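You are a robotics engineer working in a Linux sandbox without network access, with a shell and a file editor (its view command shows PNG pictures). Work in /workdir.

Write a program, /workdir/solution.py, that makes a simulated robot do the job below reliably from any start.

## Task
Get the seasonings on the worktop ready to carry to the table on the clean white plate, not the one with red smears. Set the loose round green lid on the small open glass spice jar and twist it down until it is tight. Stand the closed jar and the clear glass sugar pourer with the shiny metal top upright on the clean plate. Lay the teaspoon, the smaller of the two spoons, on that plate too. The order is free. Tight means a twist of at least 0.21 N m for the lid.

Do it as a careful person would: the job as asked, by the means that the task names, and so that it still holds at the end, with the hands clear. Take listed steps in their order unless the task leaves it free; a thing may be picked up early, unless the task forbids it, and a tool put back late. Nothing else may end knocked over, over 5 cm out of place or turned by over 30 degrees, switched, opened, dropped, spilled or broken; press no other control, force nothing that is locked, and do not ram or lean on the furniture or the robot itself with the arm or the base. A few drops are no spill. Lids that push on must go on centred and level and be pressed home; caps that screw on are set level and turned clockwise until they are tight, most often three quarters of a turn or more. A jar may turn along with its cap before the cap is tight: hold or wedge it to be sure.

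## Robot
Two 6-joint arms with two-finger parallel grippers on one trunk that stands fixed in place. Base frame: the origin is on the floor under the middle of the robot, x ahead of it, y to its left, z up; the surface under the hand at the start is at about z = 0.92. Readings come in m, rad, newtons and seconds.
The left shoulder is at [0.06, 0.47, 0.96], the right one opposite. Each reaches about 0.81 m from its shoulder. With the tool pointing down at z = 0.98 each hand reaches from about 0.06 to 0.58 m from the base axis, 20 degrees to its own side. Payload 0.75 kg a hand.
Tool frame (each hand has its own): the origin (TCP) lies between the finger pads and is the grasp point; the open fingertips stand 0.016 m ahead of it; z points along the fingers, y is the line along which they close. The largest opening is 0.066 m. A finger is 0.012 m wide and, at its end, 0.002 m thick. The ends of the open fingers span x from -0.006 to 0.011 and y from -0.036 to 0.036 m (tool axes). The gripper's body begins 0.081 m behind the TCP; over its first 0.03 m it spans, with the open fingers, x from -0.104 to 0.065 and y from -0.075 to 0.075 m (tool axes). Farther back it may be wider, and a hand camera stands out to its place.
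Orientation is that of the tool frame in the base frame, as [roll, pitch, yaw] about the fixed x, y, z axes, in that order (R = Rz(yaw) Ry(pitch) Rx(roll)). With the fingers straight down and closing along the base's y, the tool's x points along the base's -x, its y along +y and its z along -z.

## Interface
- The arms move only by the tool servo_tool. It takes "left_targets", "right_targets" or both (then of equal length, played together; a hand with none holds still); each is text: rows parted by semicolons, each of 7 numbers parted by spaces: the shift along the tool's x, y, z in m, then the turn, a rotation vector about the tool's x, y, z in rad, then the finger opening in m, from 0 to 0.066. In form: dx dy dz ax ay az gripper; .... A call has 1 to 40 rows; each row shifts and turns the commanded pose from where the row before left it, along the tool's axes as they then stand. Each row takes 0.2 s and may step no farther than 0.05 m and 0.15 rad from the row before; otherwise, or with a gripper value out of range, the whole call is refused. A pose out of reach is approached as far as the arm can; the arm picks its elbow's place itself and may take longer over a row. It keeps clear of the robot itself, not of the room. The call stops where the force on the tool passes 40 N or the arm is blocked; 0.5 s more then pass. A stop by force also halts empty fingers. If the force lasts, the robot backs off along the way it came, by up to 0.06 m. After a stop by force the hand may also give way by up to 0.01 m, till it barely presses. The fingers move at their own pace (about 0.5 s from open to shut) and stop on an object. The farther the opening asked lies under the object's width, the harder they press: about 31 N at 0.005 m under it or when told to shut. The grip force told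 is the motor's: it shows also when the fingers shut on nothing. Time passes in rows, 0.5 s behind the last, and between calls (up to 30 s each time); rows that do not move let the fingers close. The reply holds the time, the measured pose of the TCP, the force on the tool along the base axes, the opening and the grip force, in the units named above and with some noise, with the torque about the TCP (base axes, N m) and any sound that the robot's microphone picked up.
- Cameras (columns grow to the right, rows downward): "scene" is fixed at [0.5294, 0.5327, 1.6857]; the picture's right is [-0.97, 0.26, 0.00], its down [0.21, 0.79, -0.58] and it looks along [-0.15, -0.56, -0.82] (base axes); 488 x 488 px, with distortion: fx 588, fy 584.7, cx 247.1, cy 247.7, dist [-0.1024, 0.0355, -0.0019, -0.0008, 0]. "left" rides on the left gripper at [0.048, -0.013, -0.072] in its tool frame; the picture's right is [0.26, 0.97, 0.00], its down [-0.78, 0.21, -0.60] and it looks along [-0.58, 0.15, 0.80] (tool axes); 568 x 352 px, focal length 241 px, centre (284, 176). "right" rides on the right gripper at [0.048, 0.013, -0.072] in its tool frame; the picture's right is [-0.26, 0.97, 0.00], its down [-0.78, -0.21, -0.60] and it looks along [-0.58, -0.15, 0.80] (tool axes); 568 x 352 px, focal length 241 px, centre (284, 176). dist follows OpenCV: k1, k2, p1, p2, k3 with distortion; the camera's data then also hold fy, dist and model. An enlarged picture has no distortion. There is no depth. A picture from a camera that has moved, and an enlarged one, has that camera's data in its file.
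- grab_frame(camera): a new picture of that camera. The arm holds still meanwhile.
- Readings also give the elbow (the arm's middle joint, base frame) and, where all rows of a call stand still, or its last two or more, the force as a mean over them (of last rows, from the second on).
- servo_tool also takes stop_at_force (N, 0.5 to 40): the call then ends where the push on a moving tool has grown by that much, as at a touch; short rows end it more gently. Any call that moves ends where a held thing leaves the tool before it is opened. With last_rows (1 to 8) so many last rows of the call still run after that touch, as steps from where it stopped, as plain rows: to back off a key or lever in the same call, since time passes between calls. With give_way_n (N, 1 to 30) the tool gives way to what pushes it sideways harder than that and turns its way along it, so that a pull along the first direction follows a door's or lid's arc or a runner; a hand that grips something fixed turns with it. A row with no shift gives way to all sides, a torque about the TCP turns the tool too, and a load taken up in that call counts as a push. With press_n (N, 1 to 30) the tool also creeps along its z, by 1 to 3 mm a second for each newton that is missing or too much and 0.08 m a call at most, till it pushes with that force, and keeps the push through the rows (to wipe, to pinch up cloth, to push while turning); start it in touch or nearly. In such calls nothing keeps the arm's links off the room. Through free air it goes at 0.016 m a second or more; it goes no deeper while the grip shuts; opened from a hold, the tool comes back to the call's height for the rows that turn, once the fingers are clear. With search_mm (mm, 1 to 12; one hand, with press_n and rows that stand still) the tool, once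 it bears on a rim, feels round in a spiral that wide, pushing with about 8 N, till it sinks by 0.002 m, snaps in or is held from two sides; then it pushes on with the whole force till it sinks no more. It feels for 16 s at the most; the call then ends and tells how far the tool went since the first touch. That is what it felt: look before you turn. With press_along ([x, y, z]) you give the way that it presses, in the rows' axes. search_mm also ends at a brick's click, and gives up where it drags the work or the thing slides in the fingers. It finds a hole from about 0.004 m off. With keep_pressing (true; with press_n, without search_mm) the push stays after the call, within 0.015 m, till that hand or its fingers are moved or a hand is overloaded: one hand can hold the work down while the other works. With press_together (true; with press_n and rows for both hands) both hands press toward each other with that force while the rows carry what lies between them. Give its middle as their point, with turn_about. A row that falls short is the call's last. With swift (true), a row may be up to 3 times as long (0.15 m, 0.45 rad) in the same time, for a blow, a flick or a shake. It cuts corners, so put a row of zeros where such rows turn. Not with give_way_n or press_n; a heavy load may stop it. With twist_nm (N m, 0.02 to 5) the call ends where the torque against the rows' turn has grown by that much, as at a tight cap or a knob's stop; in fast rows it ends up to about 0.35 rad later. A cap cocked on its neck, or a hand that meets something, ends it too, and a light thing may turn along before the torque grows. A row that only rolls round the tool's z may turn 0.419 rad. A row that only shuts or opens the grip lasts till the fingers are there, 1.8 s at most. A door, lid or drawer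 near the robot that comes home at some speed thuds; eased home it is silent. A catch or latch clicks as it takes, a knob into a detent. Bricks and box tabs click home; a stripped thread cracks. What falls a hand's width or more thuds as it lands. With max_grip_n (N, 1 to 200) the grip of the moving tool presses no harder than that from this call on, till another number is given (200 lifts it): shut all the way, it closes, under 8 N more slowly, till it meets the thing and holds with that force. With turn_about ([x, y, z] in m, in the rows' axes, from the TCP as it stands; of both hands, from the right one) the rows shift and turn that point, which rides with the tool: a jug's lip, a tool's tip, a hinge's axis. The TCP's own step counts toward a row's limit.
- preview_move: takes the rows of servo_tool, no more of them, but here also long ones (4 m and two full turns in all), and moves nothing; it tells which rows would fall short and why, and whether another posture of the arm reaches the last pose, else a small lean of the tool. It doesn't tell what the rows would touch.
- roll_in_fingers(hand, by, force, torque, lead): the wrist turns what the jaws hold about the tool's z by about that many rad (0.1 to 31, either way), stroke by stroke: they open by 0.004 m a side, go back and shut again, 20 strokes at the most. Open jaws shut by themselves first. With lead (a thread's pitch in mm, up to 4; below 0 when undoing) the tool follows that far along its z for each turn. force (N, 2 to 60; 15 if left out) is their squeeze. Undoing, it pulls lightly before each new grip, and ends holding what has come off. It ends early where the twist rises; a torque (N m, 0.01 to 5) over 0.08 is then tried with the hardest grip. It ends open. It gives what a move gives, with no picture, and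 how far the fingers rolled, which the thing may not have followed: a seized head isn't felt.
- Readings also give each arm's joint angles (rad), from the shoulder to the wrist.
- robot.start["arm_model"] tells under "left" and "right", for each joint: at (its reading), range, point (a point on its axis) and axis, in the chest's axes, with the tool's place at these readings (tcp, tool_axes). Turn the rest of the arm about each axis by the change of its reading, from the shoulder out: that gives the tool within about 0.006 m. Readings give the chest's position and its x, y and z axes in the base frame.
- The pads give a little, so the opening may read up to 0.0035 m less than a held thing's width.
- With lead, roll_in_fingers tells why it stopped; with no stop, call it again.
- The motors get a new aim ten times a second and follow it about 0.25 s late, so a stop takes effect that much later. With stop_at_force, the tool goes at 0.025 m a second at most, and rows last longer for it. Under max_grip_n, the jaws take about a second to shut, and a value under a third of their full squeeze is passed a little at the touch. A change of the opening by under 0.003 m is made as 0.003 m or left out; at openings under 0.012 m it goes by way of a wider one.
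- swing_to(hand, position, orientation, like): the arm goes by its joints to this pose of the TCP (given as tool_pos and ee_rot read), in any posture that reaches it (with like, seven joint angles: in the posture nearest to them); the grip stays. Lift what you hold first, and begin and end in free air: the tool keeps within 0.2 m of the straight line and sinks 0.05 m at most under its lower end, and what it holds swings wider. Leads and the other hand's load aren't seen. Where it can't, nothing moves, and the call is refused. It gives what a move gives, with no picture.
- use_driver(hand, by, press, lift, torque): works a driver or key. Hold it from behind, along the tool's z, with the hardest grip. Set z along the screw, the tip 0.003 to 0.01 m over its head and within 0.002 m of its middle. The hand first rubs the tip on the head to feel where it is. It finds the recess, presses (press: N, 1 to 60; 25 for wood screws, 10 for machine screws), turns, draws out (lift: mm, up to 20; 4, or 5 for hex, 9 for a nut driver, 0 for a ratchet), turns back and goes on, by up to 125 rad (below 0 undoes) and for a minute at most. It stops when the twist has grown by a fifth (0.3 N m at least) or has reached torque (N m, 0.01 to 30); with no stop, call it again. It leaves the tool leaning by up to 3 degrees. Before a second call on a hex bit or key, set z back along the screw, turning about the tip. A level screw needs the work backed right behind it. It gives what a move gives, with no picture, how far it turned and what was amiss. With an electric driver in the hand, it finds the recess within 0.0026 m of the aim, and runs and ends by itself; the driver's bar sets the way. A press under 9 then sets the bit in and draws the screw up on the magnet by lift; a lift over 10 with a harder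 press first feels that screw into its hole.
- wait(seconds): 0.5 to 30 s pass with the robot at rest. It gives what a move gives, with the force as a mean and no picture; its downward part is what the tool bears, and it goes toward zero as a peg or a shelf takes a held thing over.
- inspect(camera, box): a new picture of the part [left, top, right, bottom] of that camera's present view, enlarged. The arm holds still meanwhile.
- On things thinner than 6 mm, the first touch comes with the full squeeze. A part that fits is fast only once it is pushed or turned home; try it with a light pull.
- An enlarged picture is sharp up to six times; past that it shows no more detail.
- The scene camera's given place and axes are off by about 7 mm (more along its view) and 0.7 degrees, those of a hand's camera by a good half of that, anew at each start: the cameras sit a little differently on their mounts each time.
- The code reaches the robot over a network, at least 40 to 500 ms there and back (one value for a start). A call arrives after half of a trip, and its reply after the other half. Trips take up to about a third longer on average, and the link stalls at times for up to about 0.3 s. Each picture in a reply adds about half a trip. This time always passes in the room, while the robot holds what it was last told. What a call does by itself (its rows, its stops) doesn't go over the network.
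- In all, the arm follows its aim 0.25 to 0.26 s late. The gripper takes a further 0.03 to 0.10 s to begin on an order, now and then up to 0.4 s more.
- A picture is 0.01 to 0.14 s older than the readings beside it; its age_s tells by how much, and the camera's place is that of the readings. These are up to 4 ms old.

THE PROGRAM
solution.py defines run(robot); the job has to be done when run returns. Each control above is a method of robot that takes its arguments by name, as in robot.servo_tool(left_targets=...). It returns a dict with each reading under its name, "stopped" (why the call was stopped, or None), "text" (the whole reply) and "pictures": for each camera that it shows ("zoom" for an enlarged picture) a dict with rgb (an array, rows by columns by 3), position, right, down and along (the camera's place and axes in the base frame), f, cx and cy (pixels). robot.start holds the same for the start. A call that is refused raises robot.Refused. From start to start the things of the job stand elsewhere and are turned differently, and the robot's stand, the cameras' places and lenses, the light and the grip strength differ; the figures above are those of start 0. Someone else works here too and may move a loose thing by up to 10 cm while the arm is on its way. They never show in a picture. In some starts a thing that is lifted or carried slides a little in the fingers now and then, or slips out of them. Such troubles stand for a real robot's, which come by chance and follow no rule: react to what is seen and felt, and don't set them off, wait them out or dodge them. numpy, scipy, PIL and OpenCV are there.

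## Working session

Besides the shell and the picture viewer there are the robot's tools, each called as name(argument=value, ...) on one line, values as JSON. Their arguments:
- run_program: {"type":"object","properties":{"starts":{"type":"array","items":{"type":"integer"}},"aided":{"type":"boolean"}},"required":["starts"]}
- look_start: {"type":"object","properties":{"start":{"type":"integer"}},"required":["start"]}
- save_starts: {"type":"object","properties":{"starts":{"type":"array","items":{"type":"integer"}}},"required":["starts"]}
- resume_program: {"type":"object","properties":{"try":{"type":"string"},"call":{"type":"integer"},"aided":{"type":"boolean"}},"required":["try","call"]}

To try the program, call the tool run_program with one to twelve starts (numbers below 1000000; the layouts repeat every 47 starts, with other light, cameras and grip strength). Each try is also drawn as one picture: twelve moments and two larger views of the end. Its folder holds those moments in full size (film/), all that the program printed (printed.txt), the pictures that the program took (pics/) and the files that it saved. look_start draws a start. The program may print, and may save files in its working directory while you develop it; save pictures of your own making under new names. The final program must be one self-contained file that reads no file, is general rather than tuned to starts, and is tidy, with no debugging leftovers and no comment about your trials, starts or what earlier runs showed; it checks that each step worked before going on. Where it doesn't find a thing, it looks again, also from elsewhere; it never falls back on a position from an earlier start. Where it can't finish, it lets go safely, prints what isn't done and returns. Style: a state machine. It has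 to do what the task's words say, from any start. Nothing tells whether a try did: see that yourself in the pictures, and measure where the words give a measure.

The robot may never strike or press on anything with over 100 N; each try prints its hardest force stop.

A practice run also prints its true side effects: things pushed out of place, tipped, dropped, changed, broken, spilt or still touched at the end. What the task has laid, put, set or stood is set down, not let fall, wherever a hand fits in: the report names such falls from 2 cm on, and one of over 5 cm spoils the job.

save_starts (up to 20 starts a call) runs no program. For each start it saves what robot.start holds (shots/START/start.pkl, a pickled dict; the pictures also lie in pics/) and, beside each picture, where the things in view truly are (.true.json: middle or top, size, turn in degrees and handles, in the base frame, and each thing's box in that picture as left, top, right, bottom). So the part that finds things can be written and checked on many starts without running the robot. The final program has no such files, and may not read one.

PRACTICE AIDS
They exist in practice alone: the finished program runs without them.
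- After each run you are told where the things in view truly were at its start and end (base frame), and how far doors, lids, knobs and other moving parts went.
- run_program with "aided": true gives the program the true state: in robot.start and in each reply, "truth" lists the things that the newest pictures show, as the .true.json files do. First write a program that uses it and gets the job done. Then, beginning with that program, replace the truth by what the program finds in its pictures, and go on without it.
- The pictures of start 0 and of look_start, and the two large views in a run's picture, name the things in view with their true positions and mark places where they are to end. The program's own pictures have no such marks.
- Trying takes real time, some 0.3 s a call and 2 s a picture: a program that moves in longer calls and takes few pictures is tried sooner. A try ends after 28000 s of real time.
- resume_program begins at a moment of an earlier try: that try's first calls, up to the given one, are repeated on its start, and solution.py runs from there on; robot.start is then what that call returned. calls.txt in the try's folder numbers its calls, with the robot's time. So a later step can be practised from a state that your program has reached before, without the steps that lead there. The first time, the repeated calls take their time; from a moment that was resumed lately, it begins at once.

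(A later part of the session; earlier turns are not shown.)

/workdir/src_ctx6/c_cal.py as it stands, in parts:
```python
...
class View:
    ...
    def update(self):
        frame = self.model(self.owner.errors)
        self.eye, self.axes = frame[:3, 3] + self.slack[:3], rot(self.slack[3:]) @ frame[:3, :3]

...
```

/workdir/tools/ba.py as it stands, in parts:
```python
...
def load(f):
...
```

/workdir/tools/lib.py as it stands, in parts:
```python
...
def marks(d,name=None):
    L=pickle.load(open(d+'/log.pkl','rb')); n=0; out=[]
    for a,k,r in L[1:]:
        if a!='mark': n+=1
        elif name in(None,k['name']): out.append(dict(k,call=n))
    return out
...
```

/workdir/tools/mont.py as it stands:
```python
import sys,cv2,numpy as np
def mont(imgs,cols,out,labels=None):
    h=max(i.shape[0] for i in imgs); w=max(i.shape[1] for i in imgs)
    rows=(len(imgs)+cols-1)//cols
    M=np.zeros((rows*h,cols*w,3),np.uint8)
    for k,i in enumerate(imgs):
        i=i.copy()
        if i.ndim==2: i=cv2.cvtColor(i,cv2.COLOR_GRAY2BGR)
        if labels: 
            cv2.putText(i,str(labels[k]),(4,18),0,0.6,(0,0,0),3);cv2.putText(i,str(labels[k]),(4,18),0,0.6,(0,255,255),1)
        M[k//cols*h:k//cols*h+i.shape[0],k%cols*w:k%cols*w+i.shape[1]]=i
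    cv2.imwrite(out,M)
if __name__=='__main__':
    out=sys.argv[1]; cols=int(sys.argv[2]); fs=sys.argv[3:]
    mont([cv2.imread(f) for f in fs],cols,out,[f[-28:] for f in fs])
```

run_program(starts=[23,24,27,28,29,31], aided=true)

```text
start 23: the program ran to its end; ended at 533 s after 298 calls; force stops 0; side effects: none; picture: runs/022_start23/film.png
truly, at the start (base frame, m): teaspoon middle [0.33, -0.152, 0.927], turned -103.0 degrees; side plate middle [0.349, 0.197, 0.93], turned 43.0 degrees; spice jar middle [0.515, -0.154, 0.97], turned 143.0 degrees; sugar pourer middle [0.503, -0.006, 0.987], turned -150.0 degrees; lid middle [0.43, -0.25, 0.929], turned -90.0 degrees; coffee tin lid middle [0.605, -0.145, 0.988], turned -90.0 degrees; dishwasher tablet middle [0.547, -0.242, 0.931], turned -86.0 degrees; ground coffee tin middle [0.605, -0.145, 0.955], turned -90.0 degrees; mug middle [0.598, 0.175, 0.967], turned 155.0 degrees; dishwasher tablet middle [0.546, -0.283, 0.931], turned -96.0 degrees; tumbler middle [0.555, 0.295, 0.966], turned -90.0 degrees; tablet dish middle [0.565, -0.28, 0.934], turned -90.0 degrees; dishwasher tablet middle [0.585, -0.26, 0.931], turned -82.0 degrees; dishwasher tablet middle [0.582, -0.312, 0.931], turned -102.0 degrees
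truly, at the end (base frame, m): teaspoon middle [0.304, 0.185, 0.938], turned 101.0 degrees; side plate middle [0.349, 0.197, 0.93], turned 43.0 degrees; spice jar middle [0.35, 0.159, 0.976], turned -145.0 degrees; sugar pourer middle [0.358, 0.228, 0.994], turned -142.0 degrees; lid middle [0.35, 0.159, 1.021], turned -47.0 degrees; spoon middle [0.35, 0.55, 0.929], turned -90.0 degrees
truly, parts that move: kitchen scale tare button slides from 0 (shut) to 2 (open) mm: -0 at the start, -0 to -0 on the way, -0 at the end; kettle switch turns from 0 (shut) to 14 (open) degrees: 0 at the start, 0 to 0 on the way, 0 at the end; kettle lid turns from 0 (shut) to 82 (open) degrees: -0 at the start, -0 to -0 on the way, -0 at the end; top drawer slides from 0 (shut) to 585 (open) mm: 0 at the start, 0 to 0 on the way, 0 at the end; left hot plate heat dial turns from 210 (shut) to 0 (open) degrees: 210 at the start, 210 to 210 on the way, 210 at the end; second drawer slides from 0 (shut) to 585 (open) mm: 0 at the start, 0 to 0 on the way, 0 at the end

start 24: the program ran to its end; ended at 570 s after 311 calls; force stops 0; side effects: none; picture: runs/022_start24/film.png
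truly, at the start (base frame, m): teaspoon middle [0.318, -0.126, 0.927], turned -131.0 degrees; side plate middle [0.354, 0.189, 0.93], turned -99.0 degrees; spice jar middle [0.483, -0.028, 0.97], turned 52.0 degrees; sugar pourer middle [0.627, 0.044, 0.987], turned 101.0 degrees; lid middle [0.43, -0.2, 0.929], turned -90.0 degrees; tumbler middle [0.555, 0.345, 0.966], turned -90.0 degrees; dishwasher tablet middle [0.547, -0.192, 0.931], turned -86.0 degrees; mug middle [0.598, 0.225, 0.967], turned 155.0 degrees; coffee tin lid middle [0.605, -0.095, 0.988], turned -90.0 degrees; dishwasher tablet middle [0.546, -0.233, 0.931], turned -96.0 degrees; ground coffee tin middle [0.605, -0.095, 0.955], turned -90.0 degrees; tablet dish middle [0.565, -0.23, 0.934], turned -90.0 degrees; dishwasher tablet middle [0.585, -0.21, 0.931], turned -82.0 degrees; dishwasher tablet middle [0.582, -0.262, 0.931], turned -102.0 degrees; spoon middle [0.35, 0.6, 0.929], turned -90.0 degrees; espresso cup middle [0.605, 0.44, 0.948], turned -140.0 degrees
truly, at the end (base frame, m): teaspoon middle [0.309, 0.177, 0.938], turned 101.0 degrees; side plate middle [0.354, 0.189, 0.93], turned -99.0 degrees; spice jar middle [0.354, 0.225, 0.976], turned 75.0 degrees; sugar pourer middle [0.367, 0.165, 0.994], turned 94.0 degrees; lid middle [0.354, 0.225, 1.021], turned -26.0 degrees
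truly, parts that move: kitchen scale tare button slides from 0 (shut) to 2 (open) mm: -0 at the start, -0 to -0 on the way, -0 at the end; top drawer slides from 0 (shut) to 585 (open) mm: 0 at the start, 0 to 0 on the way, 0 at the end; kettle lid turns from 0 (shut) to 82 (open) degrees: -0 at the start, -0 to -0 on the way, -0 at the end; kettle switch turns from 0 (shut) to 14 (open) degrees: 0 at the start, 0 to 0 on the way, 0 at the end; left hot plate heat dial turns from 210 (shut) to 0 (open) degrees: 210 at the start, 210 to 210 on the way, 210 at the end; right hot plate heat dial turns from 210 (shut) to 0 (open) degrees: 210 at the start, 210 to 210 on the way, 210 at the end; store cupboard drawer slides from 0 (shut) to 585 (open) mm: 0 at the start, 0 to 0 on the way, 0 at the end; second drawer slides from 0 (shut) to 585 (open) mm: 0 at the start, 0 to 0 on the way, 0 at the end
In stand_pourer: the left arm was stopped: stopped in row 14 (left hand): the held thing left the tool; the commanded pose is now the measured one.

start 27: the program ran to its end; ended at 468 s after 273 calls; force stops 0; side effects: none; picture: runs/022_start27/film.png
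truly, at the start (base frame, m): teaspoon middle [0.404, -0.019, 0.927], turned -59.0 degrees; side plate middle [0.432, 0.287, 0.93], turned 9.0 degrees; spice jar middle [0.513, -0.111, 0.97], turned -77.0 degrees; sugar pourer middle [0.538, 0.024, 0.987], turned 136.0 degrees; lid middle [0.48, -0.2, 0.929], turned -90.0 degrees; tumbler middle [0.605, 0.345, 0.966], turned -90.0 degrees; dishwasher tablet middle [0.597, -0.192, 0.931], turned -86.0 degrees; mug middle [0.648, 0.225, 0.967], turned 155.0 degrees; coffee tin lid middle [0.655, -0.095, 0.988], turned -90.0 degrees; dishwasher tablet middle [0.596, -0.233, 0.931], turned -96.0 degrees; ground coffee tin middle [0.655, -0.095, 0.955], turned -90.0 degrees; tablet dish middle [0.615, -0.23, 0.934], turned -90.0 degrees; dishwasher tablet middle [0.635, -0.21, 0.931], turned -82.0 degrees; spoon middle [0.4, 0.6, 0.929], turned -90.0 degrees; dishwasher tablet middle [0.632, -0.262, 0.931], turned -102.0 degrees
truly, at the end (base frame, m): teaspoon middle [0.39, 0.277, 0.937], turned 104.0 degrees; side plate middle [0.432, 0.287, 0.93], turned 9.0 degrees; spice jar middle [0.434, 0.325, 0.976], turned -39.0 degrees; sugar pourer middle [0.445, 0.255, 0.994], turned 149.0 degrees; lid middle [0.434, 0.325, 1.021], turned -74.0 degrees
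truly, parts that move: kitchen scale tare button slides from 0 (shut) to 2 (open) mm: -0 at the start, -0 to -0 on the way, -0 at the end; top drawer slides from 0 (shut) to 585 (open) mm: 0 at the start, 0 to 0 on the way, 0 at the end; kettle switch turns from 0 (shut) to 14 (open) degrees: 0 at the start, 0 to 0 on the way, 0 at the end; kettle lid turns from 0 (shut) to 82 (open) degrees: -0 at the start, -0 to -0 on the way, -0 at the end; left hot plate heat dial turns from 210 (shut) to 0 (open) degrees: 210 at the start, 210 to 210 on the way, 210 at the end; second drawer slides from 0 (shut) to 585 (open) mm: 0 at the start, 0 to 0 on the way, 0 at the end

start 28: the program ran to its end; ended at 453 s after 269 calls; force stops 0; side effects: none; picture: runs/022_start28/film.png
truly, at the start (base frame, m): teaspoon middle [0.406, -0.223, 0.927], turned 102.0 degrees; side plate middle [0.335, 0.121, 0.93], turned -16.0 degrees; spice jar middle [0.481, -0.213, 0.97], turned 52.0 degrees; sugar pourer middle [0.613, -0.124, 0.987], turned -153.0 degrees; spoon middle [0.35, 0.45, 0.929], turned -90.0 degrees; lid middle [0.43, -0.35, 0.929], turned -90.0 degrees; mug middle [0.565, 0.385, 0.967], turned -55.0 degrees; coffee tin lid middle [0.605, -0.245, 0.988], turned -90.0 degrees; dishwasher tablet middle [0.547, -0.342, 0.931], turned -86.0 degrees; worn scouring pad middle [0.572, 0.515, 0.926]; ground coffee tin middle [0.605, -0.245, 0.955], turned -90.0 degrees; dishwasher tablet middle [0.546, -0.383, 0.931], turned -96.0 degrees; tablet dish middle [0.565, -0.38, 0.934], turned -90.0 degrees; dishwasher tablet middle [0.585, -0.36, 0.931], turned -82.0 degrees; espresso cup middle [0.605, 0.29, 0.948], turned -140.0 degrees;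 dishwasher tablet middle [0.582, -0.412, 0.931], turned -102.0 degrees
truly, at the end (base frame, m): teaspoon middle [0.291, 0.12, 0.937], turned -91.0 degrees; side plate middle [0.335, 0.121, 0.93], turned -16.0 degrees; spice jar middle [0.335, 0.156, 0.976], turned 87.0 degrees; sugar pourer middle [0.351, 0.096, 0.994], turned -122.0 degrees; lid middle [0.335, 0.156, 1.021], turned -6.0 degrees; spoon middle [0.35, 0.45, 0.929], turned -90.0 degrees
truly, parts that move: kettle switch turns from 0 (shut) to 14 (open) degrees: 0 at the start, 0 to 0 on the way, 0 at the end; kitchen scale tare button slides from 0 (shut) to 2 (open) mm: -0 at the start, -0 to -0 on the way, -0 at the end; kettle lid turns from 0 (shut) to 82 (open) degrees: -0 at the start, -0 to -0 on the way, -0 at the end; left hot plate heat dial turns from 210 (shut) to 0 (open) degrees: 210 at the start, 210 to 210 on the way, 210 at the end; top drawer slides from 0 (shut) to 585 (open) mm: 0 at the start, 0 to 0 on the way, 0 at the end

start 29: the program ran to its end; ended at 457 s after 295 calls; force stops 0; side effects: none; picture: runs/022_start29/film.png
truly, at the start (base frame, m): teaspoon middle [0.39, -0.016, 0.927], turned 117.0 degrees; side plate middle [0.417, 0.202, 0.93], turned -96.0 degrees; spice jar middle [0.506, -0.065, 0.97], turned -71.0 degrees; sugar pourer middle [0.67, 0.1, 0.987], turned -10.0 degrees; lid middle [0.48, -0.2, 0.929], turned -90.0 degrees; dishwasher tablet middle [0.597, -0.192, 0.931], turned -86.0 degrees; coffee tin lid middle [0.655, -0.095, 0.988], turned -90.0 degrees; dishwasher tablet middle [0.596, -0.233, 0.931], turned -96.0 degrees; tablet dish middle [0.615, -0.23, 0.934], turned -90.0 degrees; ground coffee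 tin middle [0.655, -0.095, 0.955], turned -90.0 degrees; dishwasher tablet middle [0.635, -0.21, 0.931], turned -82.0 degrees; tumbler middle [0.605, 0.345, 0.966], turned -90.0 degrees; mug middle [0.648, 0.225, 0.967], turned 155.0 degrees; dishwasher tablet middle [0.632, -0.262, 0.931], turned -102.0 degrees
truly, at the end (base frame, m): teaspoon middle [0.372, 0.193, 0.938], turned 104.0 degrees; side plate middle [0.417, 0.202, 0.93], turned -96.0 degrees; spice jar middle [0.415, 0.237, 0.976], turned -43.0 degrees; sugar pourer middle [0.425, 0.171, 0.994], turned -18.0 degrees; lid middle [0.415, 0.237, 1.021], turned 15.0 degrees
truly, parts that move: kitchen scale tare button slides from 0 (shut) to 2 (open) mm: -0 at the start, -0 to -0 on the way, -0 at the end; kettle switch turns from 0 (shut) to 14 (open) degrees: 0 at the start, 0 to 0 on the way, 0 at the end; kettle lid turns from 0 (shut) to 82 (open) degrees: -0 at the start, -0 to -0 on the way, -0 at the end; top drawer slides from 0 (shut) to 585 (open) mm: 0 at the start, 0 to 0 on the way, 0 at the end; left hot plate heat dial turns from 210 (shut) to 0 (open) degrees: 210 at the start, 210 to 210 on the way, 210 at the end; second drawer slides from 0 (shut) to 585 (open) mm: 0 at the start, 0 to 0 on the way, 0 at the end; store cupboard drawer slides from 0 (shut) to 585 (open) mm: 0 at the start, 0 to 0 on the way, 0 at the end
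In lay_spoon: the spoon isn't in the fingers as it should be.

start 31: the program ran to its end; ended at 445 s after 263 calls; force stops 0; side effects: none; picture: runs/022_start31/film.png
truly, at the start (base frame, m): teaspoon middle [0.358, -0.049, 0.927], turned -64.0 degrees; side plate middle [0.407, 0.144, 0.93], turned 178.0 degrees; spice jar middle [0.47, -0.169, 0.97], turned -134.0 degrees; sugar pourer middle [0.626, 0.056, 0.987], turned -21.0 degrees; lid middle [0.48, -0.25, 0.929], turned -90.0 degrees; dishwasher tablet middle [0.597, -0.242, 0.931], turned -86.0 degrees; coffee tin lid middle [0.655, -0.145, 0.988], turned -90.0 degrees; dishwasher tablet middle [0.596, -0.283, 0.931], turned -96.0 degrees; tumbler middle [0.605, 0.295, 0.966], turned -90.0 degrees; ground coffee tin middle [0.655, -0.145, 0.955], turned -90.0 degrees; tablet dish middle [0.615, -0.28, 0.934], turned -90.0 degrees; mug middle [0.648, 0.175, 0.967], turned 155.0 degrees; dishwasher tablet middle [0.635, -0.26, 0.931], turned -82.0 degrees
truly, at the end (base frame, m): teaspoon middle [0.36, 0.135, 0.938], turned -79.0 degrees; side plate middle [0.407, 0.144, 0.93], turned 178.0 degrees; spice jar middle [0.4, 0.177, 0.976], turned -105.0 degrees; sugar pourer middle [0.42, 0.113, 0.994], turned 28.0 degrees; lid middle [0.4, 0.177, 1.021], turned -19.0 degrees
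truly, parts that move: kitchen scale tare button slides from 0 (shut) to 2 (open) mm: -0 at the start, -0 to -0 on the way, -0 at the end; kettle switch turns from 0 (shut) to 14 (open) degrees: 0 at the start, 0 to 0 on the way, 0 at the end; top drawer slides from 0 (shut) to 585 (open) mm: 0 at the start, 0 to 0 on the way, 0 at the end; kettle lid turns from 0 (shut) to 82 (open) degrees: -0 at the start, -0 to -0 on the way, -0 at the end; left hot plate heat dial turns from 210 (shut) to 0 (open) degrees: 210 at the start, 210 to 210 on the way, 210 at the end; second drawer slides from 0 (shut) to 585 (open) mm: 0 at the start, 0 to 0 on the way, 0 at the end
```

```bash
cd /workdir && python3 tools/sum.py runs/022_* && python3 tools/tr.py runs/022_start24 | tail -50 && cat tools/tr.py
```

```text
022_start23 spo:r3 spo:l1 jar:r3 f106 sank12 refused@159 f89 T1.7:11 f85 T3.5:13 f85 T4.7:46 jar:r4 pou:l3 | tilts [3, 0, 0, 0] lid-jar 45
022_start24 spo:r2 spo:l1 jar:r1 f107 sank11 refused@151 f87 T1.6:10 f85 T3.3:13 f85 T4.8:39 jar:l2 pou:l4 RECOVER@257 pou:l3 | tilts [3, 0, 0, 0] lid-jar 45
022_start27 spo:l1 again spo@72 0.65/11 jar:r1 f109 sank2 f109 sank11 refused@136 f85 T1.7:13 f86 T3.5:9 f85 T5.0:40 jar:l2 pou:l2 | tilts [31, 0, 0, 0] lid-jar 45
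022_start28 spo:r4 MOVED spo@54(-20,67) spo:r3 jar:r1 f112 sank10 refused@138 f86 T1.7:10 f85 T3.5:10 f85 T4.7:46 jar:r3 pou:r3 | tilts [8, 0, 0, 0] lid-jar 45
022_start29 spo:l1 RECOVER@59 spo:l1 jar:r2 f105 sank12 refused@161 f86 T1.7:9 f85 T3.5:9 f85 T4.7:44 jar:l2 pou:l4 | tilts [19, 0, 0, 0] lid-jar 45
022_start31 spo:l2 jar:r1 f107 sank10 refused@128 f88 T1.7:11 f86 T3.5:11 f87 T4.7:45 jar:l2 pou:l4 again pou@259 0.48/6 | tilts [2, 0, 0, 0] lid-jar 45
150 310s over lid miss=[-0.1 -0.1  0.2 -0.   0.   0. ]
151 servo_tool >> the right tool went since the first touch: [0.0002, 0.0021, -0.0111] | stopped in row 5 (right hand): it sank and bears again, or is held from two sides; the commanded pose is now the measured one
151 317s sought lid miss=[ -0.7   1.5 -15.9   2.1  -1.6   0.4] sank=0.011 z98 tilt 2
151 317s refused call_name=swing_to
153 321s state twist_lid
156 323s lid lid score=0.685 shift=[0. 1. 0.] floor=0.087 err=[0.6 0.2] z98 tilt 2
170 343s stroke lid torques=[6, 7, 6, 3, 7, 10, 5, 10, 10] turned=1.65
172 346s state twist_lid
175 352s lid lid score=0.689 shift=[1. 2. 0.] floor=0.085 err=[1.6 0.2] z97 tilt 1
187 370s stroke lid torques=[13, 4, 3, 11, 2, 8, 6, 9, 7] turned=3.3
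189 373s state twist_lid
192 379s lid lid score=0.647 shift=[0. 3. 0.] floor=0.085 err=[-0.4  0.2] z96 tilt 1
208 401s stroke lid torques=[16, 4, 6, 7, 11, 16, 33, 33, 38, 39, 34] turned=4.75
214 419s state look_again
219 429s again jar score=0.653 shift=[-0.5  3.7  0. ] err=[ 0.1 -0.1] z50 tilt 0
219 429s state stand_jar
219 429s plan jar cost=2.194 left goal=[352. 224. -40.] p0.75
230 449s at grasp jar miss=[ 0.3 -0.5  0.4 -0.1 -0.3 -0.1] err=[ 0.1 -0.1]
231 450s shut jar width=41.8 miss=[ 0.2 -0.6  0.5 -0.1 -0.1 -0.3]
232 459s carried jar width=41.8 miss=[-0.   1.2  3.7 -1.  -0.7  0.5]
238 466s down jar width=41.8 miss=[-0.8 -1.7  1.1 -1.3 -0.6 -0.3]
240 470s placed jar goal=[352. 224. -40.] z56 tilt 0
240 470s state look_again
245 477s again jar score=0.718 shift=[-1.1 -1.4  0. ] err=[-1.4  1.3] z56 tilt 0
245 477s state stand_pourer
245 477s plan pourer cost=3.57 left goal=[367. 159.  12.] p1.10
255 495s at grasp pourer miss=[ 0.7  0.5 -0.1  0.1 -0.   0.3] err=[ 0.6 -0.9]
256 496s shut pourer width=24.8 miss=[ 0.3 -0.8 -0.1  0.3 -0.2 -0.2]
257 servo_tool >> stopped in row 14 (left hand): the held thing left the tool; the commanded pose is now the measured one
257 500s trouble 
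257 500s state recover
261 511s state look_again
264 511s again plate score=0.672 shift=[-0.7  0.1  0. ] err=[-1.   0.3] z10 tilt 0
267 511s again jar score=0.717 shift=[0.  0.2 0. ] err=[-1.4  1.5] z56 tilt 0
270 511s again pourer score=0.846 shift=[ 33.6 -17.7   0. ] err=[ 2.2 -0.6] z67 tilt 0
273 511s again spoon score=0.714 shift=[ 0.3 -0.8 14. ] err=[ 0.7 -0.7] z18 tilt 3
273 511s state stand_pourer
273 511s plan pourer cost=2.736 left goal=[367. 159. -45.] p0.95
283 534s at grasp pourer miss=[ 0.8  0.2 -0.2  0.1  0.   0.1] err=[ 2.2 -0.6]
284 536s shut pourer width=25.2 miss=[ 0.4 -0.7  0.   0.4  0.   0.1]
285 543s carried pourer width=23.4 miss=[-0.9  0.5  0.9 -0.1 -0.3  0.1]
292 551s down pourer width=23.4 miss=[ 0.3 -0.1  2.4 -0.4 -0.7 -0.5]
294 556s placed pourer goal=[367. 159. -45.] z74 tilt 0
294 556s state look_again
298 560s again pourer score=0.675 shift=[-0.8 -0.9  0. ] err=[ 0.7 -3.4] z74 tilt 0
298 560s state check
301 560s again plate score=0.564 shift=[-0.2  0.4  0. ] err=[-1.2  0.7] z10 tilt 0
304 560s again jar score=0.732 shift=[ 0.  -0.2  0. ] err=[-1.4  1.3] z56 tilt 0
307 560s again pourer score=0.666 shift=[-2.8  3.1  0. ] err=[-2.1 -0.3] z74 tilt 0
310 560s again spoon score=0.695 shift=[-0.2  0.4  6. ] err=[ 0.5 -0.3] z18 tilt 3
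"""prints the trace of a run"""
import pickle,sys,numpy as np,re
np.set_printoptions(suppress=True,linewidth=200,precision=1)
NAMES={'lid':'lid','jar':'spice jar','pourer':'sugar pourer','spoon':'teaspoon','plate':'side plate'}
def short(t): return ' | '.join(l for l in t.split('\n') if not re.match(r'(left|right)_(tool_pos|ee_rot|joint|elbow|gripper|torque|contact)|chest|clock|head pan|(left|right)_mean force|(left|right) joints allow',l))
def show(d,verbose=False,lo=0,hi=9999):
    L=pickle.load(open(d+'/log.pkl','rb')); n=0; clock=0; rv=[]; F=[]; off=np.zeros(2)
    for name,k,r in L[1:]:
        if name!='mark':
            n+=1; clock=r.get('clock',clock)
            if lo<=n<=hi and 'text' in r and name not in('grab_frame','inspect') and short(r['text']).strip(): print(n,name,'>>',short(r['text'])[:420])
            continue
        w=k['name']
        if not lo<=n<=hi: continue
        if w=='review':
            if k['seen']>.5 and (verbose or k['score']<0.35): rv.append('%s %.2f/%.1f'%(k['thing'][:3],k['score'],k['seen']))
            continue
        if rv and w!='found': print('     rv:',', '.join(rv)); rv=[]
        if w=='found':
            t=k['truth'].get(NAMES[k['thing']]); e=(k['place'][:2]-t['centre'][:2])*1e3 if t else np.zeros(2); F.append(e); rv.append('%s %.2f %s'%(k['thing'][:3],k['score'],e.round(0))); off=np.median(F,0); continue
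        o=[]
        for a,v in k.items():
            if a in('name','snap','truth','tools','text','places','place'): continue
            if a=='miss': v=np.r_[v[:3]*1e3,np.degrees(v[3:])]
            if a=='grasp' and v is not None: v='p%.2f'%np.arccos(-v[2,2])
            if a=='goal' and v is not None: v=str((v*[1e3,1e3,57.3]).round(0))
            if a=='width': v=round(v*1e3,1)
            if isinstance(v,float): v=round(v,3)
            o.append(str(v) if a in('thing','state','arm','grasp') else f'{a}={v}')
        t=k['truth'].get(NAMES.get(k.get('thing')))
        if t and 'place' in k: o.append('err=%s'%((k['place'][:2]-t['centre'][:2])*1e3-off).round(1))
        if t and w in('lid','placed','sought','again'): o.append('z%.0f tilt %s'%(t['centre'][2]*1e3-920,t['tilt']))
        elif t and verbose: o.append('T%s tilt %s'%(t['centre'],t['tilt']))
        if not(w=='state' and k['state']=='choose' and not verbose): print(n,'%.0fs'%clock,w,' '.join(o))
    if rv: print('     rv:',', '.join(rv))
if __name__=='__main__':
    a=sys.argv[1:]; v='-v' in a; a=[x for x in a if x!='-v']
    show(a[0],v,*map(int,a[1:]))
```

View /workdir/runs/022_start24/film.png

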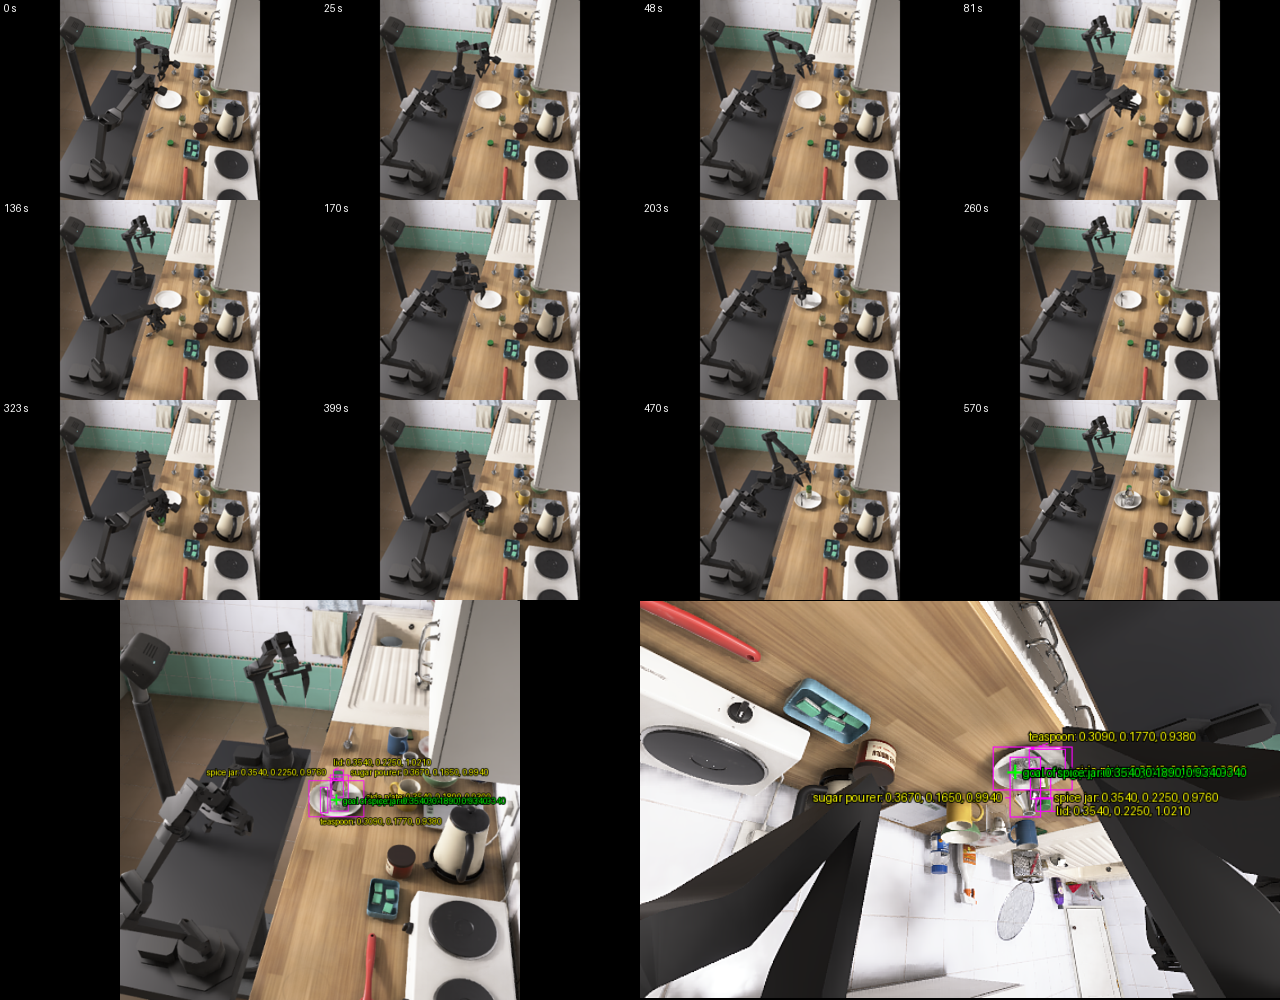

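```bash
cd /workdir && cat > /tmp/tq.py <<'E'
exec(open('/workdir/tools/lib.py').read())
for d in sys.argv[1:]:
    if not os.path.exists(d+'/log.pkl'): continue
    M=marks(d); S=[m for m in M if m['name']=='stroke']
    if not S: continue
    allt=sum([m['torques'] for m in S],[])
    T=M[-1]['truth']
    g=[r['left_gripper_force'] for n,k,r in pickle.load(open(d+'/log.pkl','rb')) if 'left_gripper_force' in r]
    print(d[5:],'med',np.median(allt),S[-1]['torques'][-12:],'%.2f'%S[-1].get('turned',0),'dz %.1f'%(1e3*(T['lid']['centre'][2]-T['spice jar']['centre'][2])),'grip %.0f'%max(g))
E
python3 /tmp/tq.py runs/02[012]_*
```

```text
020_start1 med 8.0 [5, 7, 6, 7, 9, 26, 27, 32, 37, 42, 46, 42] 5.03 dz 45.0 grip 33
020_start10 med 7.0 [5, 8, 5, 11, 25, 24, 28, 32, 38, 39, 41, 46] 8.57 dz 45.0 grip 24
020_start11 med 7.0 [5, 9, 8, 9, 24, 24, 32, 27, 30, 34, 36, 43] 5.08 dz 45.0 grip 32
020_start19 med 8.0 [7, 8, 7, 14, 12, 13, 34, 35, 42, 38, 46] 4.69 dz 45.0 grip 29
020_start6 med 9.0 [8, 9, 10, 9, 17, 33, 42, 48, 47] 4.68 dz 45.0 grip 24
020_start9 med 9.5 [6, 3, 6, 6, 10, 19, 21, 31, 37, 37, 43, 46] 4.65 dz 45.0 grip 34
021_start14 med 9.0 [5, 8, 9, 14, 27, 29, 35, 31, 34, 34, 41, 39] 4.88 dz 45.0 grip 24
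021_start15 med 7.0 [6, 9, 5, 6, 11, 32, 32, 36, 41, 45] 4.72 dz 45.0 grip 34
021_start16 med 9.0 [6, 7, 7, 8, 13, 31, 35, 36, 43, 42, 47] 4.76 dz 45.0 grip 22
021_start17 med 7.0 [5, 8, 4, 6, 8, 14, 34, 33, 42, 47, 44] 4.93 dz 45.0 grip 34
021_start18 med 11.0 [10, 11, 11, 8, 19, 34, 37, 42, 46, 45] 4.73 dz 45.0 grip 29
021_start20 med 7.0 [5, 5, 4, 21, 22, 25, 28, 35, 36, 44, 36, 40] 4.84 dz 45.0 grip 31
022_start23 med 10.0 [9, 4, 9, 11, 19, 24, 26, 33, 36, 41, 46, 46] 4.68 dz 45.0 grip 23
022_start24 med 8.0 [16, 4, 6, 7, 11, 16, 33, 33, 38, 39, 34] 4.75 dz 45.0 grip 24
022_start27 med 7.5 [6, 4, 10, 10, 9, 12, 26, 33, 34, 37, 35, 40] 4.98 dz 45.0 grip 21
022_start28 med 7.5 [12, 7, 7, 7, 14, 33, 35, 42, 46, 45] 4.73 dz 45.0 grip 24
022_start29 med 7.0 [6, 5, 3, 9, 16, 29, 40, 39, 44, 44] 4.73 dz 45.0 grip 34
022_start31 med 9.0 [9, 8, 7, 6, 20, 23, 31, 36, 33, 37, 38, 45] 4.68 dz 45.0 grip 34
```

```bash
cd /workdir && cat > /tmp/tq2.py <<'E'
exec(open('/workdir/tools/lib.py').read())
for d in sys.argv[1:]:
    if not os.path.exists(d+'/log.pkl'): continue
    L=pickle.load(open(d+'/log.pkl','rb')); tr={}; seq=[]; first=None; n=0; on=False
    for name,k,r in L:
        if name=='mark':
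            if k['name']=='sought': on=True; first=None
            if k['name']=='state' and k['state']=='stand_jar': break
            continue
        got={t['name']:t for t in r.get('truth') or []}
        tr.update(got)
        if on and 'lid' in got and 'spice jar' in got and 'right_torque' in r:
            rel=got['spice jar']['turn']-got['lid']['turn']
            if first is None: first=rel
            seq.append(((rel-first)%360,r['right_torque'][2],got['spice jar']['turn'],r['right_gripper_width']))
    print(d[5:],' '.join('%d:%d'%(a,100*t) for a,t,j,w in seq if 235<a<330),'| jar',seq[0][2],seq[-1][2])
print(tr['lid'],tr['spice jar'])
E
python3 /tmp/tq2.py runs/02[012]_*
```

```text
Traceback (most recent call last):
  File "/tmp/tq2.py", line 13, in <module>
    rel=got['spice jar']['turn']-got['lid']['turn']
        ~~~~~~~~~~~~~~~~^^^^^^^^
KeyError: 'turn'
```

```bash
cd /workdir && python3 - <<'E'
import pickle
L=pickle.load(open('runs/022_start24/log.pkl','rb'))
M=[k for n,k,r in L if n=='mark']
print(M[-1]['truth']['lid'],M[-1]['truth']['spice jar'])
E
```

```text
{'name': 'lid', 'centre': [0.354, 0.225, 1.021], 'size': [0.039, 0.039, 0.018], 'yaw': -26.0, 'tilt': 0, 'foot_top_z': [1.012, 1.03]} {'name': 'spice jar', 'centre': [0.354, 0.225, 0.976], 'size': [0.043, 0.043, 0.1], 'yaw': 75.0, 'tilt': 0, 'foot_top_z': [0.926, 1.026]}
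```

```bash
cd /workdir && sed -i "s/\['turn'\]/['yaw']/g" /tmp/tq2.py && python3 /tmp/tq2.py runs/02[012]_*
```

```text
020_start1 246:7 257:10 268:27 271:27 273:32 275:38 278:42 280:47 282:42 282:6 282:-3 282:-6 282:-8 282:-7 282:-8 282:-8 282:-8 | jar -120.0 -122.0
020_start10 237:8 248:9 260:10 271:11 283:9 294:10 299:10 299:1 299:-1 299:-3 299:1 299:0 299:-2 302:6 313:10 324:6 | jar -128.0 -138.0
020_start11 245:9 257:9 266:24 267:25 269:32 271:28 272:31 274:35 276:37 278:43 277:-3 277:-4 277:0 277:2 277:0 277:-3 277:-3 277:1 | jar -148.0 -158.0
020_start19 246:15 255:35 258:37 261:43 262:39 264:47 264:4 264:0 264:-3 264:2 264:2 264:4 264:5 264:3 264:5 | jar 23.0 19.0
020_start6 246:18 257:33 260:42 262:48 265:47 265:10 265:-3 265:-1 265:0 265:-10 265:-10 265:-11 265:-8 265:-4 | jar -77.0 -78.0
020_start9 236:10 247:19 250:22 252:32 255:38 258:38 260:44 263:47 263:3 263:1 263:3 263:-1 263:2 263:6 263:4 263:1 | jar 66.0 66.0
021_start14 246:14 253:27 254:28 256:36 257:31 257:34 259:35 261:42 263:40 263:1 264:3 263:4 263:-3 263:-4 263:-4 263:-2 263:-1 | jar -5.0 -18.0
021_start15 244:11 255:32 257:32 260:36 263:42 265:46 265:2 265:-3 265:-8 265:5 265:6 265:4 265:5 265:-1 | jar 11.0 11.0
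021_start16 244:14 254:32 256:36 259:37 261:44 263:43 265:47 265:5 265:0 265:1 265:-18 265:-16 265:-15 265:-11 265:-10 | jar 105.0 101.0
021_start17 236:7 248:8 259:15 270:34 272:33 275:42 278:47 280:44 280:3 280:-2 280:-3 280:-10 280:-15 280:-9 280:-9 280:-5 | jar 96.0 97.0
021_start18 246:19 256:35 259:38 261:43 264:46 267:45 268:0 268:-5 268:3 268:-8 268:-6 268:-6 268:-9 268:-9 | jar -86.0 -85.0
021_start20 240:4 251:22 252:23 254:26 256:28 257:36 259:37 261:45 263:37 265:41 264:6 264:2 264:1 264:-13 264:-13 264:-12 264:-11 264:-7 | jar 145.0 136.0
022_start23 236:12 247:20 250:25 252:27 255:34 258:37 260:42 263:47 266:47 265:5 265:-6 265:-8 265:6 265:4 265:5 265:3 265:2 | jar -164.0 -165.0
022_start24 246:16 256:33 258:34 261:39 262:40 265:35 264:5 264:-3 264:-3 264:8 264:6 264:8 264:4 264:4 | jar 58.0 53.0
022_start27 246:10 256:12 267:27 270:33 272:35 273:38 274:36 276:41 275:3 275:-4 275:1 275:3 275:5 275:1 275:2 275:1 | jar -71.0 -78.0
022_start28 247:15 257:34 260:35 263:42 264:47 267:45 267:2 267:-1 267:0 268:-8 268:-9 268:-8 268:-6 268:-7 | jar 66.0 66.0
022_start29 245:16 256:30 259:41 260:40 263:45 264:45 265:4 265:-7 265:3 265:-9 265:-9 265:-10 265:-8 265:-5 | jar -68.0 -71.0
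022_start31 236:7 248:21 251:24 253:31 256:36 258:34 259:37 261:39 264:45 263:-3 263:-6 263:8 263:1 263:3 263:0 263:2 263:-1 | jar -123.0 -126.0
{'name': 'lid', 'centre': [0.376, -0.122, 1.015], 'size': [0.039, 0.039, 0.018], 'yaw': -39.0, 'tilt': 0, 'foot_top_z': [1.006, 1.024]} {'name': 'spice jar', 'centre': [0.376, -0.122, 0.97], 'size': [0.043, 0.043, 0.1], 'yaw': -126.0, 'tilt': 0, 'foot_top_z': [0.92, 1.02]}
```

```bash
cd /workdir && ls runs | tr '\n' ' ' && tail -n 40 exp/e10.py && for d in runs/01[0-3]_* runs/00[89]_*; do echo == $d; head -c 1500 $d/printed.txt; done 2>/dev/null | head -120
```

```text
003_start0 004_start0 004_start14 004_start15 005_start14 006_start0 006_start23 006_start28 006_start7 007_start1 007_start29 008_start0 008_start21 009_start21 010_start21 011_start21 012_start0 012_start21 012_start3 012_start5 013_start0 013_start3 013_start30 013_start5 014_start12 014_start13 014_start19 014_start2 014_start30 014_start4 014_start7 014_start8 015_start12 015_start2 015_start4 015_start7 015_start8 016_start12 016_start13 016_start19 016_start22 016_start25 016_start26 017_start1 017_start10 017_start11 017_start19 017_start6 017_start9 018_start19 019_start19 020_start1 020_start10 020_start11 020_start19 020_start6 020_start9 021_start14 021_start15 021_start16 021_start17 021_start18 021_start20 022_start23 022_start24 022_start27 022_start28 022_start29 022_start31 def run(robot):
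    a = Arm(robot, "right"); a.grip = 0.0
    print('q', a.joints, a.tool[:3, 3])
    def sw(tag, dz=0, like=True):
        here = forward("right", a.joints); k = dict(like=list(a.reply["right_joint angles"])) if like else {}
        try:
            a.note(robot.swing_to(hand="right", position=(here[:3, 3] + dz * UP).tolist(), orientation=Rotation.from_matrix(here[:3, :3]).as_euler("xyz").tolist(), **k)); print(tag, 'ok', a.tool[:3, 3] * 1e3, a.reply['right_contact_force']); return True
        except robot.Refused as e: print(tag, 'refused', str(e)[:400])
    sw('here') or sw('nolike', like=False)
    print(robot.preview_move(right_targets="0 0 0 0 0 0 0")["text"][:600])
    for k in range(12):
        a.note(robot.servo_tool(right_targets="0 0 -0.005 0 0 0 0")); print(k, a.tool[:3, 3] * 1e3, np.round(a.reply['right_contact_force']))
        if a.tool[2, 3] > 1.037: break
    sw('high')
== runs/010_start21
== runs/011_start21
[ 0.44 -0.12  0.75] (array([0.79]), array([0.85])) [0.437, -0.124, 1.018]
== runs/012_start0
the lid didn't go down over the jar's neck
== runs/012_start21
== runs/012_start3
the lid isn't in the fingers as it should be
== runs/012_start5
there is no way to set the jar down
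== runs/013_start0
== runs/013_start3
In stand_jar: the hand didn't get to the jar.
== runs/013_start30
lf.arms):
                          ~~~~~~~~~~~~~^^^^^^^^^^^^^^^^^^^^^^^^^^^^^^^^^^^^^^^^^^^^^^^^^^^^^^^^^^^
  File "solution.py", line 1274, in transfer
    self.set_down(self.carry_to(goals))
                  ~~~~~~~~~~~~~^^^^^^^
  File "solution.py", line 1241, in carry_to
    leg = planner.deliver(move.arm, leg.goal, move.grasp, planner.best_reaches(move.arm, goals(), move.grasp, 3))
                                                                                         ~~~~~^^
  File "solution.py", line 1289, in <lambda>
    if distance < 0.2 and self.transfer(other, lambda: spots_apart(scene, other, name), self.arms):
                                                       ~~~~~~~~~~~^^^^^^^^^^^^^^^^^^^^
  File "solution.py", line 1050, in spots_apart
    if distance(place) > distance(scene.places[name]) + 0.06]
                                  ~~~~~~~~~~~~^^^^^^
KeyError: 'lid'

== runs/013_start5
== runs/008_start0
== runs/008_start21
ion.py", line 282, in anchor
    self.note(self.robot.swing_to(hand=self.side, position=here[:3, 3].tolist(),
              ~~~~~~~~~~~~~~~~~~~^^^^^^^^^^^^^^^^^^^^^^^^^^^^^^^^^^^^^^^^^^^^^^^
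                                  orientation=Rotation.from_matrix(here[:3, :3]).as_euler("xyz").tolist(),
                                  ^^^^^^^^^^^^^^^^^^^^^^^^^^^^^^^^^^^^^^^^^^^^^^^^^^^^^^^^^^^^^^^^^^^^^^^^
                                  like=list(self.reply[self.side + "_joint angles"])))
                                  ^^^^^^^^^^^^^^^^^^^^^^^^^^^^^^^^^^^^^^^^^^^^^^^^^^^
  File "solution.py", line 1246, in call
    r = f(**k); s.keep(n, k, r); return r
    return self._answer()
           ~~~~~~~~~~~~^^
Refused: it found no way there; nothing moved

== runs/009_start21
```

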